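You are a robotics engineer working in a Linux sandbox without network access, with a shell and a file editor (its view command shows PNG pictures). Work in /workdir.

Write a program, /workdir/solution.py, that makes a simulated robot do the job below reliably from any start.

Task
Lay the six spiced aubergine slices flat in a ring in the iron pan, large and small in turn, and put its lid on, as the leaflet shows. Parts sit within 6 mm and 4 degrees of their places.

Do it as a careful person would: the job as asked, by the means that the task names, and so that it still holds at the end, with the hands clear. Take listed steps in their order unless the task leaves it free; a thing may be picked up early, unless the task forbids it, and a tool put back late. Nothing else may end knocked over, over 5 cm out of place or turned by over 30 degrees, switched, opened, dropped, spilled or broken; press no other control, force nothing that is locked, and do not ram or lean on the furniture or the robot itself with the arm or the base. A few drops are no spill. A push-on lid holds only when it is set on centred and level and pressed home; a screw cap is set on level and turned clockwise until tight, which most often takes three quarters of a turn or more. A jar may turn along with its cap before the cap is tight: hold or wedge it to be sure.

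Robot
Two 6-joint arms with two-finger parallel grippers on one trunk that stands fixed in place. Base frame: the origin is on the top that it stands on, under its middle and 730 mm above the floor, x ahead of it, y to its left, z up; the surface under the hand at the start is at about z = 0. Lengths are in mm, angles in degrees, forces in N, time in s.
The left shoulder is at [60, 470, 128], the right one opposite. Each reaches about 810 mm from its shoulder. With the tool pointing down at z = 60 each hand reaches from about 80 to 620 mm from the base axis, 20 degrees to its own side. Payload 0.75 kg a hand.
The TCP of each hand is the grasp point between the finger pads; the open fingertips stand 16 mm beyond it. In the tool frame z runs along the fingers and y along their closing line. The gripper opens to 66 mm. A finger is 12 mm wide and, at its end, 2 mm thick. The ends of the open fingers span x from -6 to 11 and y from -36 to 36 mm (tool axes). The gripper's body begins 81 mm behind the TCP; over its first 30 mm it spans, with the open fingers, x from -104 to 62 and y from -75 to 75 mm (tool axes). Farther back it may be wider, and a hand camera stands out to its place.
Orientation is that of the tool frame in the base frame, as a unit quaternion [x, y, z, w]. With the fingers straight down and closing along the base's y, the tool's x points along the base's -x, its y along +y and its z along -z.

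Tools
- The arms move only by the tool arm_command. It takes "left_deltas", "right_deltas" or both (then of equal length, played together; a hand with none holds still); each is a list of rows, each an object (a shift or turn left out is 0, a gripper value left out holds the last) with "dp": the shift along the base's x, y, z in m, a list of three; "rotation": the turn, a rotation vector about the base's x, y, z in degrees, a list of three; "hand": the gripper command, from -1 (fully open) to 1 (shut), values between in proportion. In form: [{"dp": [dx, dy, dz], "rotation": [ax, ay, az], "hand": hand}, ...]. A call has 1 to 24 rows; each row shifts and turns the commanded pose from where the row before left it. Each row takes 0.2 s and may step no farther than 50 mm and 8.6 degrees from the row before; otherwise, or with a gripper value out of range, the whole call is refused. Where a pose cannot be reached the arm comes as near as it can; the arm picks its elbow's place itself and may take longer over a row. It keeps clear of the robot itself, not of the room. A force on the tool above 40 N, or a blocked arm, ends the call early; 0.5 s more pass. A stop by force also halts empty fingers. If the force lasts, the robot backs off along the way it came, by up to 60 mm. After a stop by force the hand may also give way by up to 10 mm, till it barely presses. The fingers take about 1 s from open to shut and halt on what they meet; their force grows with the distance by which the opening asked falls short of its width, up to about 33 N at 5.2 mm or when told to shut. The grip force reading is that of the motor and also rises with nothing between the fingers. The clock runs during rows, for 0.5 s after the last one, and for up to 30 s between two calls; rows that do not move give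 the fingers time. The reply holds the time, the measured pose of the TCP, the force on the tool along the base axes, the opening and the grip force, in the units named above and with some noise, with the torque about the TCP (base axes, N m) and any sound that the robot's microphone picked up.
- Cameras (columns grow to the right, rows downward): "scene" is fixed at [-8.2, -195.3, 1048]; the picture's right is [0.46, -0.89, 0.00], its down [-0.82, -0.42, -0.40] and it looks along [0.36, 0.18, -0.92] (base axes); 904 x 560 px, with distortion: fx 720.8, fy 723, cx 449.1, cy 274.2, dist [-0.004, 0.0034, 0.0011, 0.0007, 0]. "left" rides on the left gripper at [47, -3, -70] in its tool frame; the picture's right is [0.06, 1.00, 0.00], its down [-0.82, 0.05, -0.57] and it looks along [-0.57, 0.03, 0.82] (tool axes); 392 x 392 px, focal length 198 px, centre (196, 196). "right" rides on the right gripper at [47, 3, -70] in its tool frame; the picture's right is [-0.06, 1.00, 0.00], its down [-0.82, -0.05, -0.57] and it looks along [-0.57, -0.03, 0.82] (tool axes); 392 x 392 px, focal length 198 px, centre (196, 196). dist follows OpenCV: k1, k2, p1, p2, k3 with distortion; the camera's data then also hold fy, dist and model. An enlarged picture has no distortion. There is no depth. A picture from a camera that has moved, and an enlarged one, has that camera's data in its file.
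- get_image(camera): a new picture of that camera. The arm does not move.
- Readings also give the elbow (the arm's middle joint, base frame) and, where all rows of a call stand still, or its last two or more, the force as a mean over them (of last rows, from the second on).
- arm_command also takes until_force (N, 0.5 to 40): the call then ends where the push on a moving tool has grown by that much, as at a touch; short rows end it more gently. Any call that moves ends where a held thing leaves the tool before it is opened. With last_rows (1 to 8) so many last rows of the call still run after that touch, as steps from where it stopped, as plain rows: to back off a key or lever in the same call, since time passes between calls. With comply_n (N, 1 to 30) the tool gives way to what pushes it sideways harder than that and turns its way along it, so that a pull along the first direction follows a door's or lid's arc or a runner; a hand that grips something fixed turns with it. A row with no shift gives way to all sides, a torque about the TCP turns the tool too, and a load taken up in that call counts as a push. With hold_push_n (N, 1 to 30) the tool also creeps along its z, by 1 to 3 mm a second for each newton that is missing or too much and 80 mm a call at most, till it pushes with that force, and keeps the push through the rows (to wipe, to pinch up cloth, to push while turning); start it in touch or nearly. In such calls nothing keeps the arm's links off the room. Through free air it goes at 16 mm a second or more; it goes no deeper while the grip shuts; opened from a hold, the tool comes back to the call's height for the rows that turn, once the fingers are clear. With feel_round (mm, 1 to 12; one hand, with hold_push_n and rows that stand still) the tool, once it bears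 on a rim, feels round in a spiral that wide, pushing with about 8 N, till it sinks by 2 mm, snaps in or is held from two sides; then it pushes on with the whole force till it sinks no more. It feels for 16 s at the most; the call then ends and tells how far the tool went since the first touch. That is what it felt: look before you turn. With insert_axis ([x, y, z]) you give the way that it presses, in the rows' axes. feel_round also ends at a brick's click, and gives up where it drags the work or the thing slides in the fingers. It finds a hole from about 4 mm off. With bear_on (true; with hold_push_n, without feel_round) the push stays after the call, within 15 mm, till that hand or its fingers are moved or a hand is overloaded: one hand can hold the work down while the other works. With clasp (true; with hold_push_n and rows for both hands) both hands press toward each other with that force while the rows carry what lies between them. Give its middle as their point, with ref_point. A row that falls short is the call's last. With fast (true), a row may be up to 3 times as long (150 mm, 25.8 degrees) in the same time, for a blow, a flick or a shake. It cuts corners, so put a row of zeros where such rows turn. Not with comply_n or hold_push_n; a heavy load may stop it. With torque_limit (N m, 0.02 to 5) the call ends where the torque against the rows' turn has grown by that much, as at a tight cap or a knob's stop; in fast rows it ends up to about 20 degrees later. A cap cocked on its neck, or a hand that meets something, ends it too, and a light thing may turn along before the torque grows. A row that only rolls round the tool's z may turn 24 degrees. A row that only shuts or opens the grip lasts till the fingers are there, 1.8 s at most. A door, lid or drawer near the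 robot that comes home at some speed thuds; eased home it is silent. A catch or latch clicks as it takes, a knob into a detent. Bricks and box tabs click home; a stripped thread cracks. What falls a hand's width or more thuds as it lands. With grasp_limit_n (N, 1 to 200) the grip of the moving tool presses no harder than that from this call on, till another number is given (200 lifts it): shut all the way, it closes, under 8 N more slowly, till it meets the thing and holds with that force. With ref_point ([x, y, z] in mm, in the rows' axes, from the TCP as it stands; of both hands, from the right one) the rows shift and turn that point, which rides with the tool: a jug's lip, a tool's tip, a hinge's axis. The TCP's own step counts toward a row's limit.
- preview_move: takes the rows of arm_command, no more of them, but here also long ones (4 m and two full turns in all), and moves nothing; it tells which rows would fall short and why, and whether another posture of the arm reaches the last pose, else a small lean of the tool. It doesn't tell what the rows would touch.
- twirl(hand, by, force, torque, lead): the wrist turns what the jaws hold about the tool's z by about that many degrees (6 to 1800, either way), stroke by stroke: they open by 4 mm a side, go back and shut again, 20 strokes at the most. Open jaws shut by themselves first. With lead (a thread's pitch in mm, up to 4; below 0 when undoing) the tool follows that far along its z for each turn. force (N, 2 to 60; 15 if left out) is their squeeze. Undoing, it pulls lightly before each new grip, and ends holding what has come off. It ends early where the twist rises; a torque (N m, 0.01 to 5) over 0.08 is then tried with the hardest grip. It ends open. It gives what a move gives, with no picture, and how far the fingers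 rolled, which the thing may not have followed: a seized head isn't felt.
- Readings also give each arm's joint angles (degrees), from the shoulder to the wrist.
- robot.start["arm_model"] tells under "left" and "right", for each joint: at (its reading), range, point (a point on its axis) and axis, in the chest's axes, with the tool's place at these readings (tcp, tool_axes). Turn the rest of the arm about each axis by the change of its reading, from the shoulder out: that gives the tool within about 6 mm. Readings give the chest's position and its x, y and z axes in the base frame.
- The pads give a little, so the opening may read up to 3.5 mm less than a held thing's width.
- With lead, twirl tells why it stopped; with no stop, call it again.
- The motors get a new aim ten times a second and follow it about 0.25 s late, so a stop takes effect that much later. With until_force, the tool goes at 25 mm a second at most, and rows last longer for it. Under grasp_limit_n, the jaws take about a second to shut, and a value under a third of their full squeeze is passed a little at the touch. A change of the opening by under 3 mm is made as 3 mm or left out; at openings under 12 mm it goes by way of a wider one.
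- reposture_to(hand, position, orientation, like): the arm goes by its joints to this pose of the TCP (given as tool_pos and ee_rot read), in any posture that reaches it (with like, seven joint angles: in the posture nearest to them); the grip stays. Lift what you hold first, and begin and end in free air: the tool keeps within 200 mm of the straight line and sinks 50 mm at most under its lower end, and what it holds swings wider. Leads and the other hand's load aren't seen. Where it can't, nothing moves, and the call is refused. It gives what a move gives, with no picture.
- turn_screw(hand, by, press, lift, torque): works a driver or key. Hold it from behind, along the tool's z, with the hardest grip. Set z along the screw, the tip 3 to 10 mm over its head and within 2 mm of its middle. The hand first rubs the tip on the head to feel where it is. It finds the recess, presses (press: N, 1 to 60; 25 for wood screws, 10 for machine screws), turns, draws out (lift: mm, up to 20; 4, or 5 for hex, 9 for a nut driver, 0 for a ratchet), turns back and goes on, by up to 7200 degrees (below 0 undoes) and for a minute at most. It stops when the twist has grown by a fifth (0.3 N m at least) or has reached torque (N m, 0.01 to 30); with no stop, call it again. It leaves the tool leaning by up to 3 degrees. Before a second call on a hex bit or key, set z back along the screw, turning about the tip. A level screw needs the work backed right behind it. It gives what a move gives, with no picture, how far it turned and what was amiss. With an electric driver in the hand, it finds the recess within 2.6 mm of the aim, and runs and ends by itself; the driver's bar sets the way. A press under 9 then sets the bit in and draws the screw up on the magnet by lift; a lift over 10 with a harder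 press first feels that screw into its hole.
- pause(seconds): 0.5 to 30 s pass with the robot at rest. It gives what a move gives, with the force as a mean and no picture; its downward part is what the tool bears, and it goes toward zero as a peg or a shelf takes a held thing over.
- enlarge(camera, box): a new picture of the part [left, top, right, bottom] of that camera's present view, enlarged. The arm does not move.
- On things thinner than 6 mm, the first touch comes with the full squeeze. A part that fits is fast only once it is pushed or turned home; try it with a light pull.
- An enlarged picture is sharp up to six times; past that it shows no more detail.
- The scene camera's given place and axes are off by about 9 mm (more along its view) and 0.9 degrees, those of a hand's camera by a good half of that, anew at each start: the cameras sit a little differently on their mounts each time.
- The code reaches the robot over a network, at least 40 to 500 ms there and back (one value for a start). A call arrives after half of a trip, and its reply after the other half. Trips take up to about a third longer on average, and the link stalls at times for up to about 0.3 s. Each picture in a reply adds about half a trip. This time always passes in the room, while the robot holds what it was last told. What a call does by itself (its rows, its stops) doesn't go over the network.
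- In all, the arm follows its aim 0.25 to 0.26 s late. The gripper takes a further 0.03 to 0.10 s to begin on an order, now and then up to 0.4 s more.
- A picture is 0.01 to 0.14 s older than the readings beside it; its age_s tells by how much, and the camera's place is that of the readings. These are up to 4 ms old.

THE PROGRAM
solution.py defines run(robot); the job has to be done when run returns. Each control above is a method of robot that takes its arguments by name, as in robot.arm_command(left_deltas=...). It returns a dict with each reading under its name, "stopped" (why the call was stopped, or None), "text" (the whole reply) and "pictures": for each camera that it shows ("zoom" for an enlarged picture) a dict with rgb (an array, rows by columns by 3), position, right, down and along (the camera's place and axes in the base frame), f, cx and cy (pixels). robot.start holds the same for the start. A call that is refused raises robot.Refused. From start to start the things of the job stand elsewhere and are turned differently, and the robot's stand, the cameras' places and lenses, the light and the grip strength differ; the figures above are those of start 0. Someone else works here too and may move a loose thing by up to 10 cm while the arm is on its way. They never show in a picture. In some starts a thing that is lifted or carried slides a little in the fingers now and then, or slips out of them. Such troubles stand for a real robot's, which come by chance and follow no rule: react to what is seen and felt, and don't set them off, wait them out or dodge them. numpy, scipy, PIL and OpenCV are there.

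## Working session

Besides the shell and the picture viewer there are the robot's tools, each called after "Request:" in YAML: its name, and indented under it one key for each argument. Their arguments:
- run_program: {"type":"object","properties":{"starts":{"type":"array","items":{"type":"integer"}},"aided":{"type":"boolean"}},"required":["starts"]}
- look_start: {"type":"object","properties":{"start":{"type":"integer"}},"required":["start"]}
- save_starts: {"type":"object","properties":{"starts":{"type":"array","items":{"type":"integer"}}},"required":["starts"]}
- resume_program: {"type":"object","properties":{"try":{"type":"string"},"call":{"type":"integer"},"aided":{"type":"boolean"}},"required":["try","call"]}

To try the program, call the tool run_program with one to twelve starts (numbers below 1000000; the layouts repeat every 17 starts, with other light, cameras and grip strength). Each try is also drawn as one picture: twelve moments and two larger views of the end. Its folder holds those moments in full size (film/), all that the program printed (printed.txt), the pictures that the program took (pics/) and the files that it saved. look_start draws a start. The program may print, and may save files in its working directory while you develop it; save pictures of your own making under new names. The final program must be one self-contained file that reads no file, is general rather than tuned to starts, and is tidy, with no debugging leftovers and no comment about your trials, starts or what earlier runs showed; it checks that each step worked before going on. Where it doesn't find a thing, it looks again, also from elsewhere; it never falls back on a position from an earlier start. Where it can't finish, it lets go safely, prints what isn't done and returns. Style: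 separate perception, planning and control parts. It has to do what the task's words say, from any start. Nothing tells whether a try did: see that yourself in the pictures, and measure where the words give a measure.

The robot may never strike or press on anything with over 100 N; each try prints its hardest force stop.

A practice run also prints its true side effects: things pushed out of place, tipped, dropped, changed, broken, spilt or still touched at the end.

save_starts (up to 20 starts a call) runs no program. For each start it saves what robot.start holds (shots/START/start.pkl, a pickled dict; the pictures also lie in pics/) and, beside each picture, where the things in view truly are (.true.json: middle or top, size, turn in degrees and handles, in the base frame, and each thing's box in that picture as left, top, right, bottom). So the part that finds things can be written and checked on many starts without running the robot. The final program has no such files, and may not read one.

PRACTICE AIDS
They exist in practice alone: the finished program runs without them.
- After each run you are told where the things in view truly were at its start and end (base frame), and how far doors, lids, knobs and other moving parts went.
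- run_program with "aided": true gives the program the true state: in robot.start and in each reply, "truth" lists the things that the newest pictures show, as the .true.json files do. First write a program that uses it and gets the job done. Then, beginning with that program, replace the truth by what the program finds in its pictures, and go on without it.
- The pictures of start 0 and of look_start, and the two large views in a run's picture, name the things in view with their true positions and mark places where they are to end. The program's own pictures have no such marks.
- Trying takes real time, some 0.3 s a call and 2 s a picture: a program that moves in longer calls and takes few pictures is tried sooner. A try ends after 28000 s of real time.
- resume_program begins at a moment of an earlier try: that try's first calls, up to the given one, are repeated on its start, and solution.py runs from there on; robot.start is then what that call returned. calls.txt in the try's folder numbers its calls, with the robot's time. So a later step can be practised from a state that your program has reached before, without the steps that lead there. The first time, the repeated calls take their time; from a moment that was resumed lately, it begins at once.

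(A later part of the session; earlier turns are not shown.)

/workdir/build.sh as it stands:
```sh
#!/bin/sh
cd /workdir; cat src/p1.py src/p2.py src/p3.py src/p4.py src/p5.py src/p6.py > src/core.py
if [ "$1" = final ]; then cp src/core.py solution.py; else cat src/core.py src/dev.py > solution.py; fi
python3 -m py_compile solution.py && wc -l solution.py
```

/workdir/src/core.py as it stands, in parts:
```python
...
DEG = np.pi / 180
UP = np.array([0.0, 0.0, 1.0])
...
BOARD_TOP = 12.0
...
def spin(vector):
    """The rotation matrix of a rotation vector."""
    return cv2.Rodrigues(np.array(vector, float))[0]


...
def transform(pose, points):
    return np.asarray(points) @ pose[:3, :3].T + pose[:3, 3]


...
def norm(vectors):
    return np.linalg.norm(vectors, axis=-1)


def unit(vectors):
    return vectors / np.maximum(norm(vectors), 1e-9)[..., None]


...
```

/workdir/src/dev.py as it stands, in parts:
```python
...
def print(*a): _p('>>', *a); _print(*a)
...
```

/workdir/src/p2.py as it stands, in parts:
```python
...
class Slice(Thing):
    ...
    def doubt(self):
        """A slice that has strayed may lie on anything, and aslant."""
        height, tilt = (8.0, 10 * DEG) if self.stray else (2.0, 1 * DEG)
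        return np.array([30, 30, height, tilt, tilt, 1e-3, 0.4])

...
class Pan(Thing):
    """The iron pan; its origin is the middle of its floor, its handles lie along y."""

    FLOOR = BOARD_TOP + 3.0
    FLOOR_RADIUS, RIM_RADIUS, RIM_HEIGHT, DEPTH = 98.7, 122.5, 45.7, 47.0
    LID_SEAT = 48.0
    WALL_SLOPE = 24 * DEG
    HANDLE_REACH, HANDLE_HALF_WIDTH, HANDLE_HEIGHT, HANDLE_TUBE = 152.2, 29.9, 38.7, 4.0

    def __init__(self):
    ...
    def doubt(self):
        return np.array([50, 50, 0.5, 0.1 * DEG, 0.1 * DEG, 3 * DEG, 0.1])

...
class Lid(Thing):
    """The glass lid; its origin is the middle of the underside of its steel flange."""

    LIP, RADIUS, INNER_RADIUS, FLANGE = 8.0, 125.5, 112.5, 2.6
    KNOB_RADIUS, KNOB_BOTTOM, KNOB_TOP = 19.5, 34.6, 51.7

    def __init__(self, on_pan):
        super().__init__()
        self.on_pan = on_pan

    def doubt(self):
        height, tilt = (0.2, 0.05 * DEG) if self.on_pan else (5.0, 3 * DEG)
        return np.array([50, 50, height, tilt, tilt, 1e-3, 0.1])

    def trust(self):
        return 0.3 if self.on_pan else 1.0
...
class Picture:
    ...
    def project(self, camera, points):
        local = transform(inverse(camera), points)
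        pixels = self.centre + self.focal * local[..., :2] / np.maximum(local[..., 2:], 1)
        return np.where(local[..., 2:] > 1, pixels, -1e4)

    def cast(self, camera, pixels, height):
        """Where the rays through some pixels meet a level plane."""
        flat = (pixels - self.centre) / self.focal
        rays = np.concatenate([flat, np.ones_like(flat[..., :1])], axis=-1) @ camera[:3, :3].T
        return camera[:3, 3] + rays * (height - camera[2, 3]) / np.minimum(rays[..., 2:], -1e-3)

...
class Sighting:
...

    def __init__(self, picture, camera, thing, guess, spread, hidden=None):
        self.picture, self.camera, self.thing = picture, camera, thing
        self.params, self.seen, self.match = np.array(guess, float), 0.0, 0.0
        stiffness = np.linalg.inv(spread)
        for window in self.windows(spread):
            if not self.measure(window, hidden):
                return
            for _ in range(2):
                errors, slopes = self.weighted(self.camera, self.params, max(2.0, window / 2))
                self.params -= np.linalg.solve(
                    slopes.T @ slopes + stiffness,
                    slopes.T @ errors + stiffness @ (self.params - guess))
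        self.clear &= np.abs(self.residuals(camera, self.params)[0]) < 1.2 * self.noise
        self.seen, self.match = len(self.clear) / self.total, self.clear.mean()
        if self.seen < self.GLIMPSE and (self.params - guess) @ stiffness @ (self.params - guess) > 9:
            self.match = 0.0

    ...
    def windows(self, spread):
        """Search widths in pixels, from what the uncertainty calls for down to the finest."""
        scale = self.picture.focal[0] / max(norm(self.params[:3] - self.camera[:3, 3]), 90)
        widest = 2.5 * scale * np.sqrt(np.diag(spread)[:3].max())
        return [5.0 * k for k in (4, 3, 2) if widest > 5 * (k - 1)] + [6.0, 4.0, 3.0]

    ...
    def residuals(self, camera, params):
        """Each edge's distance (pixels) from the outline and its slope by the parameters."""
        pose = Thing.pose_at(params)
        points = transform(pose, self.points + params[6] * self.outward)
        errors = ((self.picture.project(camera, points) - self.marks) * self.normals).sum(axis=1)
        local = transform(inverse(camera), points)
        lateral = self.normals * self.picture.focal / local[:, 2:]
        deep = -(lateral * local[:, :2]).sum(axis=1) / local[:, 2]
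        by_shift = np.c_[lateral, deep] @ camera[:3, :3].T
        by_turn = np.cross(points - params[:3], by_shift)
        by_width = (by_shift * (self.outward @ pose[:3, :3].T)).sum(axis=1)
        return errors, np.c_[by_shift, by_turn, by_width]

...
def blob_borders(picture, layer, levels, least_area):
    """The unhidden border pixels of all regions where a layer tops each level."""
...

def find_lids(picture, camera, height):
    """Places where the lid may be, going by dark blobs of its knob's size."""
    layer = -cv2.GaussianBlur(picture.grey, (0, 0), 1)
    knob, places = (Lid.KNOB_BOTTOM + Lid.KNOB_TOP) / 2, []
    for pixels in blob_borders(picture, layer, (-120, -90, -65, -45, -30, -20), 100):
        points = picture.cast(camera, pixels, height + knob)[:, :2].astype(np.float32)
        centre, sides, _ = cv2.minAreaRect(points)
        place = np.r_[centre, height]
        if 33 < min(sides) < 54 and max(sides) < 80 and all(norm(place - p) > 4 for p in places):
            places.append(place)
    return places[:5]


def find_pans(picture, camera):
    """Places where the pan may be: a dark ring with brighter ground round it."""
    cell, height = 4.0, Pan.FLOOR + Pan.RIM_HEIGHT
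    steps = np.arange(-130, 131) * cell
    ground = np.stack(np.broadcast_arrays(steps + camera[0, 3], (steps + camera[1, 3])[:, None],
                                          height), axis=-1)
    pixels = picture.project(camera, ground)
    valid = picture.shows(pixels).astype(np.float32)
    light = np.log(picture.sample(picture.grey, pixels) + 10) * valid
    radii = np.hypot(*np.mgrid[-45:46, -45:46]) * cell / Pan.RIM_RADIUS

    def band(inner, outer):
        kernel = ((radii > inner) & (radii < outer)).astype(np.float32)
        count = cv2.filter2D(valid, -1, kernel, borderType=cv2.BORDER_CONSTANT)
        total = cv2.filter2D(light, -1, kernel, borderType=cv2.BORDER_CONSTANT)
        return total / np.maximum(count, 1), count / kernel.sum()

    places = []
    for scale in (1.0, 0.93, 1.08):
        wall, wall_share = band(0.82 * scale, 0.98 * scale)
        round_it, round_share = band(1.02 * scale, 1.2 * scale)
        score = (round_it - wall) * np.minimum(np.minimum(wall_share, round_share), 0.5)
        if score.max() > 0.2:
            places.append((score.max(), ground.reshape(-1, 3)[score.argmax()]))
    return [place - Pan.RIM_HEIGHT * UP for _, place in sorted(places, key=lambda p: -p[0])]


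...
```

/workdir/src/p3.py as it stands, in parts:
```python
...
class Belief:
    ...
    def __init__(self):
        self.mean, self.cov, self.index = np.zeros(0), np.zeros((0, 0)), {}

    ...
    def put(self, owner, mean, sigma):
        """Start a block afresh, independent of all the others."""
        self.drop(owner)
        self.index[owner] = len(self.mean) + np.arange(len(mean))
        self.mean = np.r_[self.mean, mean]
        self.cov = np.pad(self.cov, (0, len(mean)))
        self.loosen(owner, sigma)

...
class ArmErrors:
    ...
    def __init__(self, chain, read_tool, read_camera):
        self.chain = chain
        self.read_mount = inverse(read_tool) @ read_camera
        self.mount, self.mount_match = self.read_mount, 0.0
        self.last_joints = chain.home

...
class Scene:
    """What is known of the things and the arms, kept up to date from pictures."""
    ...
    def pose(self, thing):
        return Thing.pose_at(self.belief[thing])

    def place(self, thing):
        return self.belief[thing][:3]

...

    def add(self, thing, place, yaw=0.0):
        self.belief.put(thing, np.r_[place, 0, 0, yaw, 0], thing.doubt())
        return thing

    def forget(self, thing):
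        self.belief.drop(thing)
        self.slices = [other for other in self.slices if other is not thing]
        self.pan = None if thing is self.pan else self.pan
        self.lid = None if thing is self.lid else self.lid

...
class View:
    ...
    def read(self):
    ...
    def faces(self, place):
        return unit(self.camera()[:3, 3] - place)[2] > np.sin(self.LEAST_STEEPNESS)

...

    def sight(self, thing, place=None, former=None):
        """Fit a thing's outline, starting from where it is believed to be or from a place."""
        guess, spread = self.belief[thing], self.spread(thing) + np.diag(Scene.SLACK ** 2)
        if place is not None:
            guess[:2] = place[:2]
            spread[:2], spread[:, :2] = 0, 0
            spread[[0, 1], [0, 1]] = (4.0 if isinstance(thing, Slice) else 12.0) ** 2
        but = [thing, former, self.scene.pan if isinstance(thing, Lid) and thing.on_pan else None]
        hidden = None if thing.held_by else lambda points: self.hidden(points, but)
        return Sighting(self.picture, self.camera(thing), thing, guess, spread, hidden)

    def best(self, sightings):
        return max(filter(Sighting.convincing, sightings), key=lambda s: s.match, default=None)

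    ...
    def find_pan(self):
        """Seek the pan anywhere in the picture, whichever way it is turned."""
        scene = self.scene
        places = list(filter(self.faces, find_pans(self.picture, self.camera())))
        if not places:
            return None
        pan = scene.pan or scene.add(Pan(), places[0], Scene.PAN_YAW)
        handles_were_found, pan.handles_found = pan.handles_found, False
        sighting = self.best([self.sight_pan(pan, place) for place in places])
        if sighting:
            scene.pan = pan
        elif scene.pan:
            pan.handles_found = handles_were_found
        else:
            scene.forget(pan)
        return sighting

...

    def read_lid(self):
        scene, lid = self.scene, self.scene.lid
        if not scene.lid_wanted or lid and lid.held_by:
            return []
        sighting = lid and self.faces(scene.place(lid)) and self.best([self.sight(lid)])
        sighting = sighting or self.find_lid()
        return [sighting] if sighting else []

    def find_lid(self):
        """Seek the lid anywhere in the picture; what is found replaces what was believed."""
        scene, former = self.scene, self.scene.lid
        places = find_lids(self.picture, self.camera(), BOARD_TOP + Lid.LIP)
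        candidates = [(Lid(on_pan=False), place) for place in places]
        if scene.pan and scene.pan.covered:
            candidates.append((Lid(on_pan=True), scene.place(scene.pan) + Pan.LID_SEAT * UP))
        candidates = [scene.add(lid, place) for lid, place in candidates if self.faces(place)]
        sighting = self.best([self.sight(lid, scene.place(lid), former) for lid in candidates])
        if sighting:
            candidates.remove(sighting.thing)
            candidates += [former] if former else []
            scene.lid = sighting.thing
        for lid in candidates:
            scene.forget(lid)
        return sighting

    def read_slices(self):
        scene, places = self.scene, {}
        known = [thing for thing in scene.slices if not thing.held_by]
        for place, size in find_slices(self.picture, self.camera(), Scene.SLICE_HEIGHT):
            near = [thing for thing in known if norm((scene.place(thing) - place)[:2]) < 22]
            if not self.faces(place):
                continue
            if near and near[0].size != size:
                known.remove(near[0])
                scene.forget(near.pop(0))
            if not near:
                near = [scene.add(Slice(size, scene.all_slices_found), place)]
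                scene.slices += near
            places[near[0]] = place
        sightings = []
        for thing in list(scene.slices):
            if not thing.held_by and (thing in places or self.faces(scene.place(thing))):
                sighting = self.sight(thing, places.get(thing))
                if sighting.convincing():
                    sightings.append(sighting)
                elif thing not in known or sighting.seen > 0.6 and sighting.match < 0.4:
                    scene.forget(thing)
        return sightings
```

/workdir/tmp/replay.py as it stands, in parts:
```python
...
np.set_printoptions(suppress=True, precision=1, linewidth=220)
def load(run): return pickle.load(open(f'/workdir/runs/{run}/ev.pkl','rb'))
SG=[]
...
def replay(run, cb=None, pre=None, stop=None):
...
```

View /workdir/tmp/a.png

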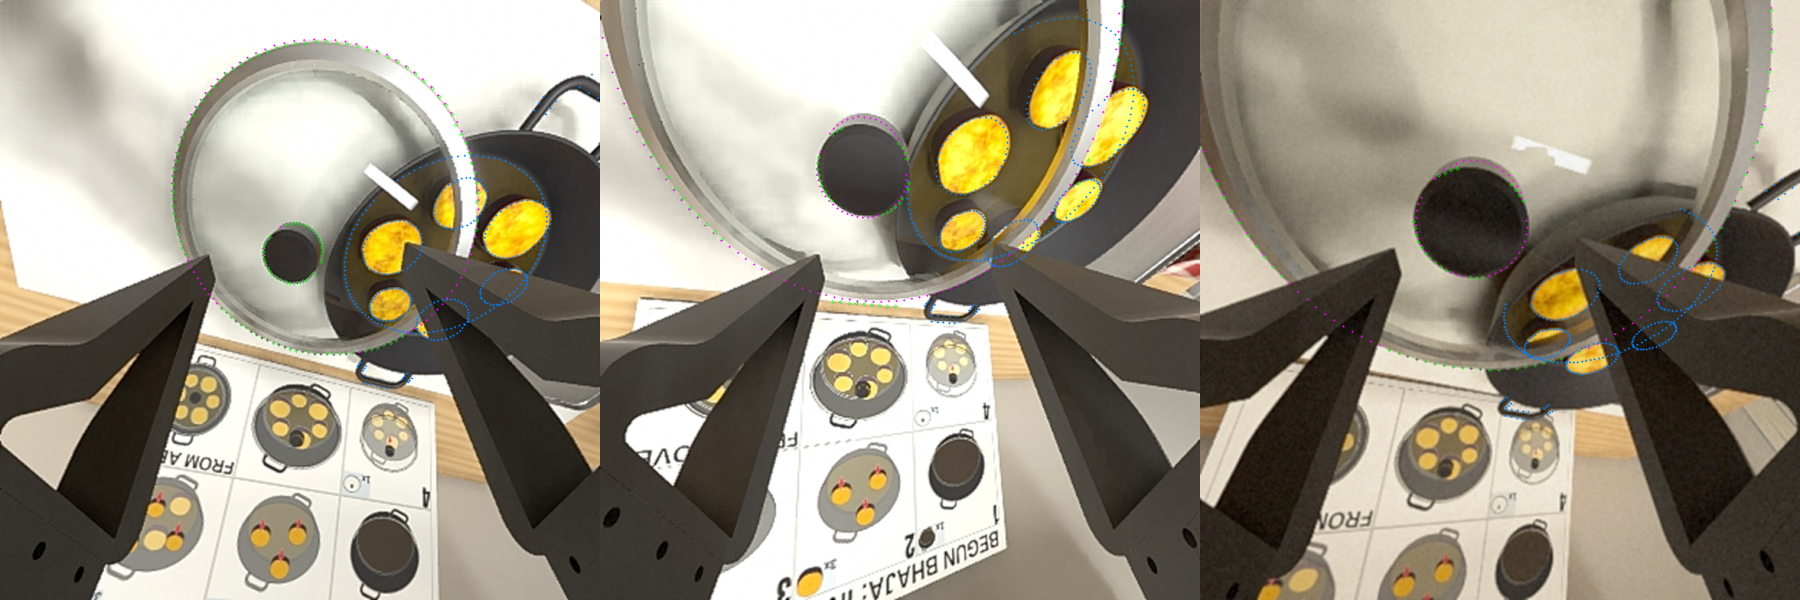

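```bash
cd /workdir; python3 - <<'E'
def sub(p,a,b):
    s=open(p).read(); assert s.count(a)==1,(p,a,s.count(a)); open(p,'w').write(s.replace(a,b))
sub('src/p2.py','''    def __init__(self, picture, camera, thing, guess, spread, hidden=None):
        self.picture, self.camera, self.thing = picture, camera, thing
        self.params, self.seen, self.match = np.array(guess, float), 0.0, 0.0
        stiffness = np.linalg.inv(spread)
        for window in self.windows(spread):''','''    def __init__(self, picture, camera, thing, guess, spread, hidden=None, narrow=False):
        self.picture, self.camera, self.thing = picture, camera, thing
        self.params, self.seen, self.match = np.array(guess, float), 0.0, 0.0
        stiffness = np.linalg.inv(spread)
        for window in [4.0, 3.0, 3.0] if narrow else self.windows(spread):''')
sub('src/p2.py','''        by_turn = np.cross(points - params[:3], by_shift)
''','''        by_turn = np.cross(points - params[:3], by_shift)
''')
s=open('src/p2.py').read()
a=s.index('def find_lids('); b=s.index('def find_pans(')
s=s[:a]+'''def find_knobs(picture, camera):
    """The middles (pixels) of dark blobs that have the size of the lid's knob."""
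    layer, knobs = -cv2.GaussianBlur(picture.grey, (0, 0), 1), []
    height = BOARD_TOP + Lid.LIP + Lid.KNOB_TOP
    for pixels in blob_borders(picture, layer, (-120, -90, -65, -45, -30, -20), 100):
        points = picture.cast(camera, pixels, height)[:, :2].astype(np.float32)
        centre, sides, _ = cv2.minAreaRect(points)
        pixel = picture.project(camera, np.r_[centre, height])
        if 32 < min(sides) < 56 and max(sides) < 80 and all(norm(pixel - p) > 3 for p in knobs):
            knobs.append(pixel)
    return knobs[:5]


'''+s[b:]
open('src/p2.py','w').write(s)
sub('src/p2.py','''    KNOB_RADIUS, KNOB_BOTTOM, KNOB_TOP = 19.5, 34.6, 51.7
''','''    KNOB_RADIUS, KNOB_BOTTOM, KNOB_TOP = 19.5, 34.6, 51.7
    # Ways to lean on the pan, as the origin's height and the tilt away from the pan.
    LEANINGS = [(42, 11.5 * DEG), (52, 17 * DEG), (62, 11 * DEG), (67, 3 * DEG)]
''')
sub('src/p3.py','''    def add(self, thing, place, yaw=0.0):
        self.belief.put(thing, np.r_[place, 0, 0, yaw, 0], thing.doubt())''','''    def add(self, thing, place, tilt=(0, 0), yaw=0.0):
        self.belief.put(thing, np.r_[place, tilt[:2], yaw, 0], thing.doubt())''')
sub('src/p3.py','scene.add(Pan(), places[0], Scene.PAN_YAW)','scene.add(Pan(), places[0], yaw=Scene.PAN_YAW)')
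sub('src/p3.py','def sight(self, thing, place=None, former=None):','def sight(self, thing, place=None, former=None, narrow=False):')
sub('src/p3.py','''        but = [thing, former, self.scene.pan if isinstance(thing, Lid) and thing.on_pan else None]
''','''        but = [thing, former, self.scene.pan if isinstance(thing, Lid) and thing.on_pan else None]
''')
sub('src/p3.py','thing, guess, spread, hidden)','thing, guess, spread, hidden, narrow)')
s=open('src/p3.py').read()
a=s.index('    def read_lid(self):'); b=s.index('    def read_slices(self):')
s=s[:a]+'''    def read_lid(self):
        scene, lid, sighting = self.scene, self.scene.lid, None
        if not scene.lid_wanted or lid and lid.held_by:
            return []
        if lid and self.faces(scene.place(lid)):
            sighting = self.best([self.sight(lid)])
            if not sighting and not lid.on_pan:
                sighting = self.best([self.sight(lid, narrow=True)])
        sighting = sighting or self.find_lid()
        return [sighting] if sighting else []

    def lid_guesses(self):
        """Places and tilts of the lid that would explain a blob like its knob."""
        camera, pan = self.camera(), self.scene.place(self.scene.pan)
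        knob_height = (Lid.KNOB_BOTTOM + Lid.KNOB_TOP) / 2
        for pixel in find_knobs(self.picture, camera):
            for height, tilt in [(BOARD_TOP + Lid.LIP, 0)] + Lid.LEANINGS:
                knob = self.picture.cast(camera, pixel, height + knob_height)
                away = (knob - pan) * [1, 1, 0]
                turn = np.cross(UP, unit(away)) * tilt
                if tilt == 0 or norm(away) < Pan.HANDLE_REACH + Lid.RADIUS:
                    yield knob - knob_height * spin(turn)[:, 2], turn

    def find_lid(self):
        """Seek the lid anywhere in the picture; what is found replaces what was believed."""
        scene, former = self.scene, self.scene.lid
        guesses = [(Lid(on_pan=False), place, tilt) for place, tilt in self.lid_guesses()]
        guesses.append((Lid(on_pan=True), scene.place(scene.pan) + Pan.LID_SEAT * UP, (0, 0)))
        candidates = [scene.add(*guess) for guess in guesses if self.faces(guess[1])]
        sighting = self.best([self.sight(lid, scene.place(lid), former) for lid in candidates])
        if sighting:
            candidates.remove(sighting.thing)
            candidates += [former] if former else []
            scene.lid = sighting.thing
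        for lid in candidates:
            scene.forget(lid)
        return sighting

'''+s[b:]
open('src/p3.py','w').write(s)
E
./build.sh; cd tmp; cat > lidall.py <<'E'
from replay import *
import glob,time
def truth(e,name): return next((t for t in e[6] or [] if name in t['name']),None)
for d in sorted(sum([glob.glob('/workdir/runs/'+a) for a in sys.argv[1:]],[])):
    run=d.split('/')[-1]; out=[]; st={}
    def cb(k,sc,e,sg):
        tl,tp=truth(e,'lid') or st.get('l'),truth(e,'iron pan') or st.get('p'); st['l'],st['p']=tl,tp
        if not sc.lid_wanted or sc.lid and sc.lid.held_by: return
        s=[s for s in sg if s.thing is sc.lid]
        if s:
            c=transform(sc.pose(sc.lid),[0,0,23])-sc.place(sc.pan)-(np.array(tl['centre'])-tp['centre']+[0,0,22])
            out.append('%d:%s%.2f%s'%(k,'P' if sc.lid.on_pan else '',s[0].match,'' if norm(c)<6 else '!%.0f'%norm(c)))
        else: out.append('%d:-'%k)
    t=time.time(); replay(run,cb); print(run,*out,'%.0fs'%(time.time()-t),flush=True)
E
python3 lidall.py '021*'
```

```text
1802 solution.py
021_start0 40:0.96 41:0.98 42:0.95 43:0.98 44:- 45:- 46:- 47:0.97 48:0.98 49:0.95 50:1.00 53:P0.86 54:P0.76 7s
021_start1 40:0.92 41:0.93 42:0.95 43:0.97 44:- 45:- 46:- 47:0.91 48:0.96 49:0.96 50:0.98 53:P0.86 54:P0.85 8s
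021_start4 45:0.94 46:0.92 47:0.96!6 48:1.00!6 49:- 50:- 51:- 52:- 53:0.99 54:0.93 55:0.96 56:- 57:- 58:- 59:- 60:0.73!7 61:- 62:0.89 63:0.94 66:P0.88 67:P0.84 13s
021_start7 41:0.91!7 42:0.97 43:0.98!6 44:1.00!6 45:- 46:- 47:- 48:- 49:- 50:0.90 51:0.96 52:0.99 53:0.99 56:P0.76 57:P0.80 11s
021_start8 40:0.97 41:0.93 42:0.96 43:0.99 44:- 45:- 46:- 47:- 48:- 49:- 50:- 51:- 52:0.93 53:0.96 54:0.88 55:0.81 56:0.99 57:- 58:- 59:0.71 60:0.75 61:0.84 62:- 63:- 64:0.90 65:0.90 66:0.81 67:0.98 68:0.73 69:- 70:0.70 71:0.70 72:0.80 73:- 74:- 75:0.93 76:0.87 77:0.80 17s
021_start9 40:1.00 41:0.99 42:0.92 43:0.85 44:- 45:- 46:- 47:0.99 48:0.95 49:0.93 50:0.83 51:- 52:- 53:- 54:- 55:- 56:0.89 57:0.95 58:0.91 59:0.88 60:0.98 61:- 62:- 63:0.94 64:0.84 65:0.88 66:0.97 67:0.92 68:0.90 71:P0.86 72:P0.78 11s
```

```bash
cd /workdir; ls; ls src tmp; wc -l src/*.py; cat build.sh; cat mkfault.sh
```

```text
__pycache__
build.sh
mkfault.sh
pics
runs
shots
solution.py
src
start0
tmp
src:
core.py
dev.py
faults.py
p1.py
p2.py
p3.py
p4.py
p5.py
p6.py

tmp:
a.png
a1.py
a2.py
a3.py
a4.py
a5.py
a6.py
a7.py
a8.py
a9.py
dbg.py
ev.py
exp_head.py
exp_joint.py
exp_joint2.py
fing.pkl
gl.py
jp.py
jp2.py
leaf.png
leaf.py
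lib.py
lidall.py
lidchk.py
liddraw.py
lidfit.py
lidfit2.py
lidfit3.py
lids.pkl
lidvar.py
m0.png
m1.png
mnt.py
mnt2.py
mont.py
o1.txt
o2.txt
pan.py
poses.pkl
replay.py
replay0.py
s.png
s2.png
s_15.png
s_t4.png
score.py
sheet.py
unwrap.py
  1729 src/core.py
    73 src/dev.py
    48 src/faults.py
   132 src/p1.py
   460 src/p2.py
   431 src/p3.py
   196 src/p4.py
   255 src/p5.py
   255 src/p6.py
  3579 total
#!/bin/sh
cd /workdir; cat src/p1.py src/p2.py src/p3.py src/p4.py src/p5.py src/p6.py > src/core.py
if [ "$1" = final ]; then cp src/core.py solution.py; else cat src/core.py src/dev.py > solution.py; fi
python3 -m py_compile solution.py && wc -l solution.py
#!/bin/sh
cd /workdir; ./build.sh >/dev/null; python3 - "$1" <<'P'
import sys
open('solution.py','a').write(open('src/faults.py').read().replace('%PLANS%',sys.argv[1]))
P
python3 -m py_compile solution.py && wc -l solution.py
```

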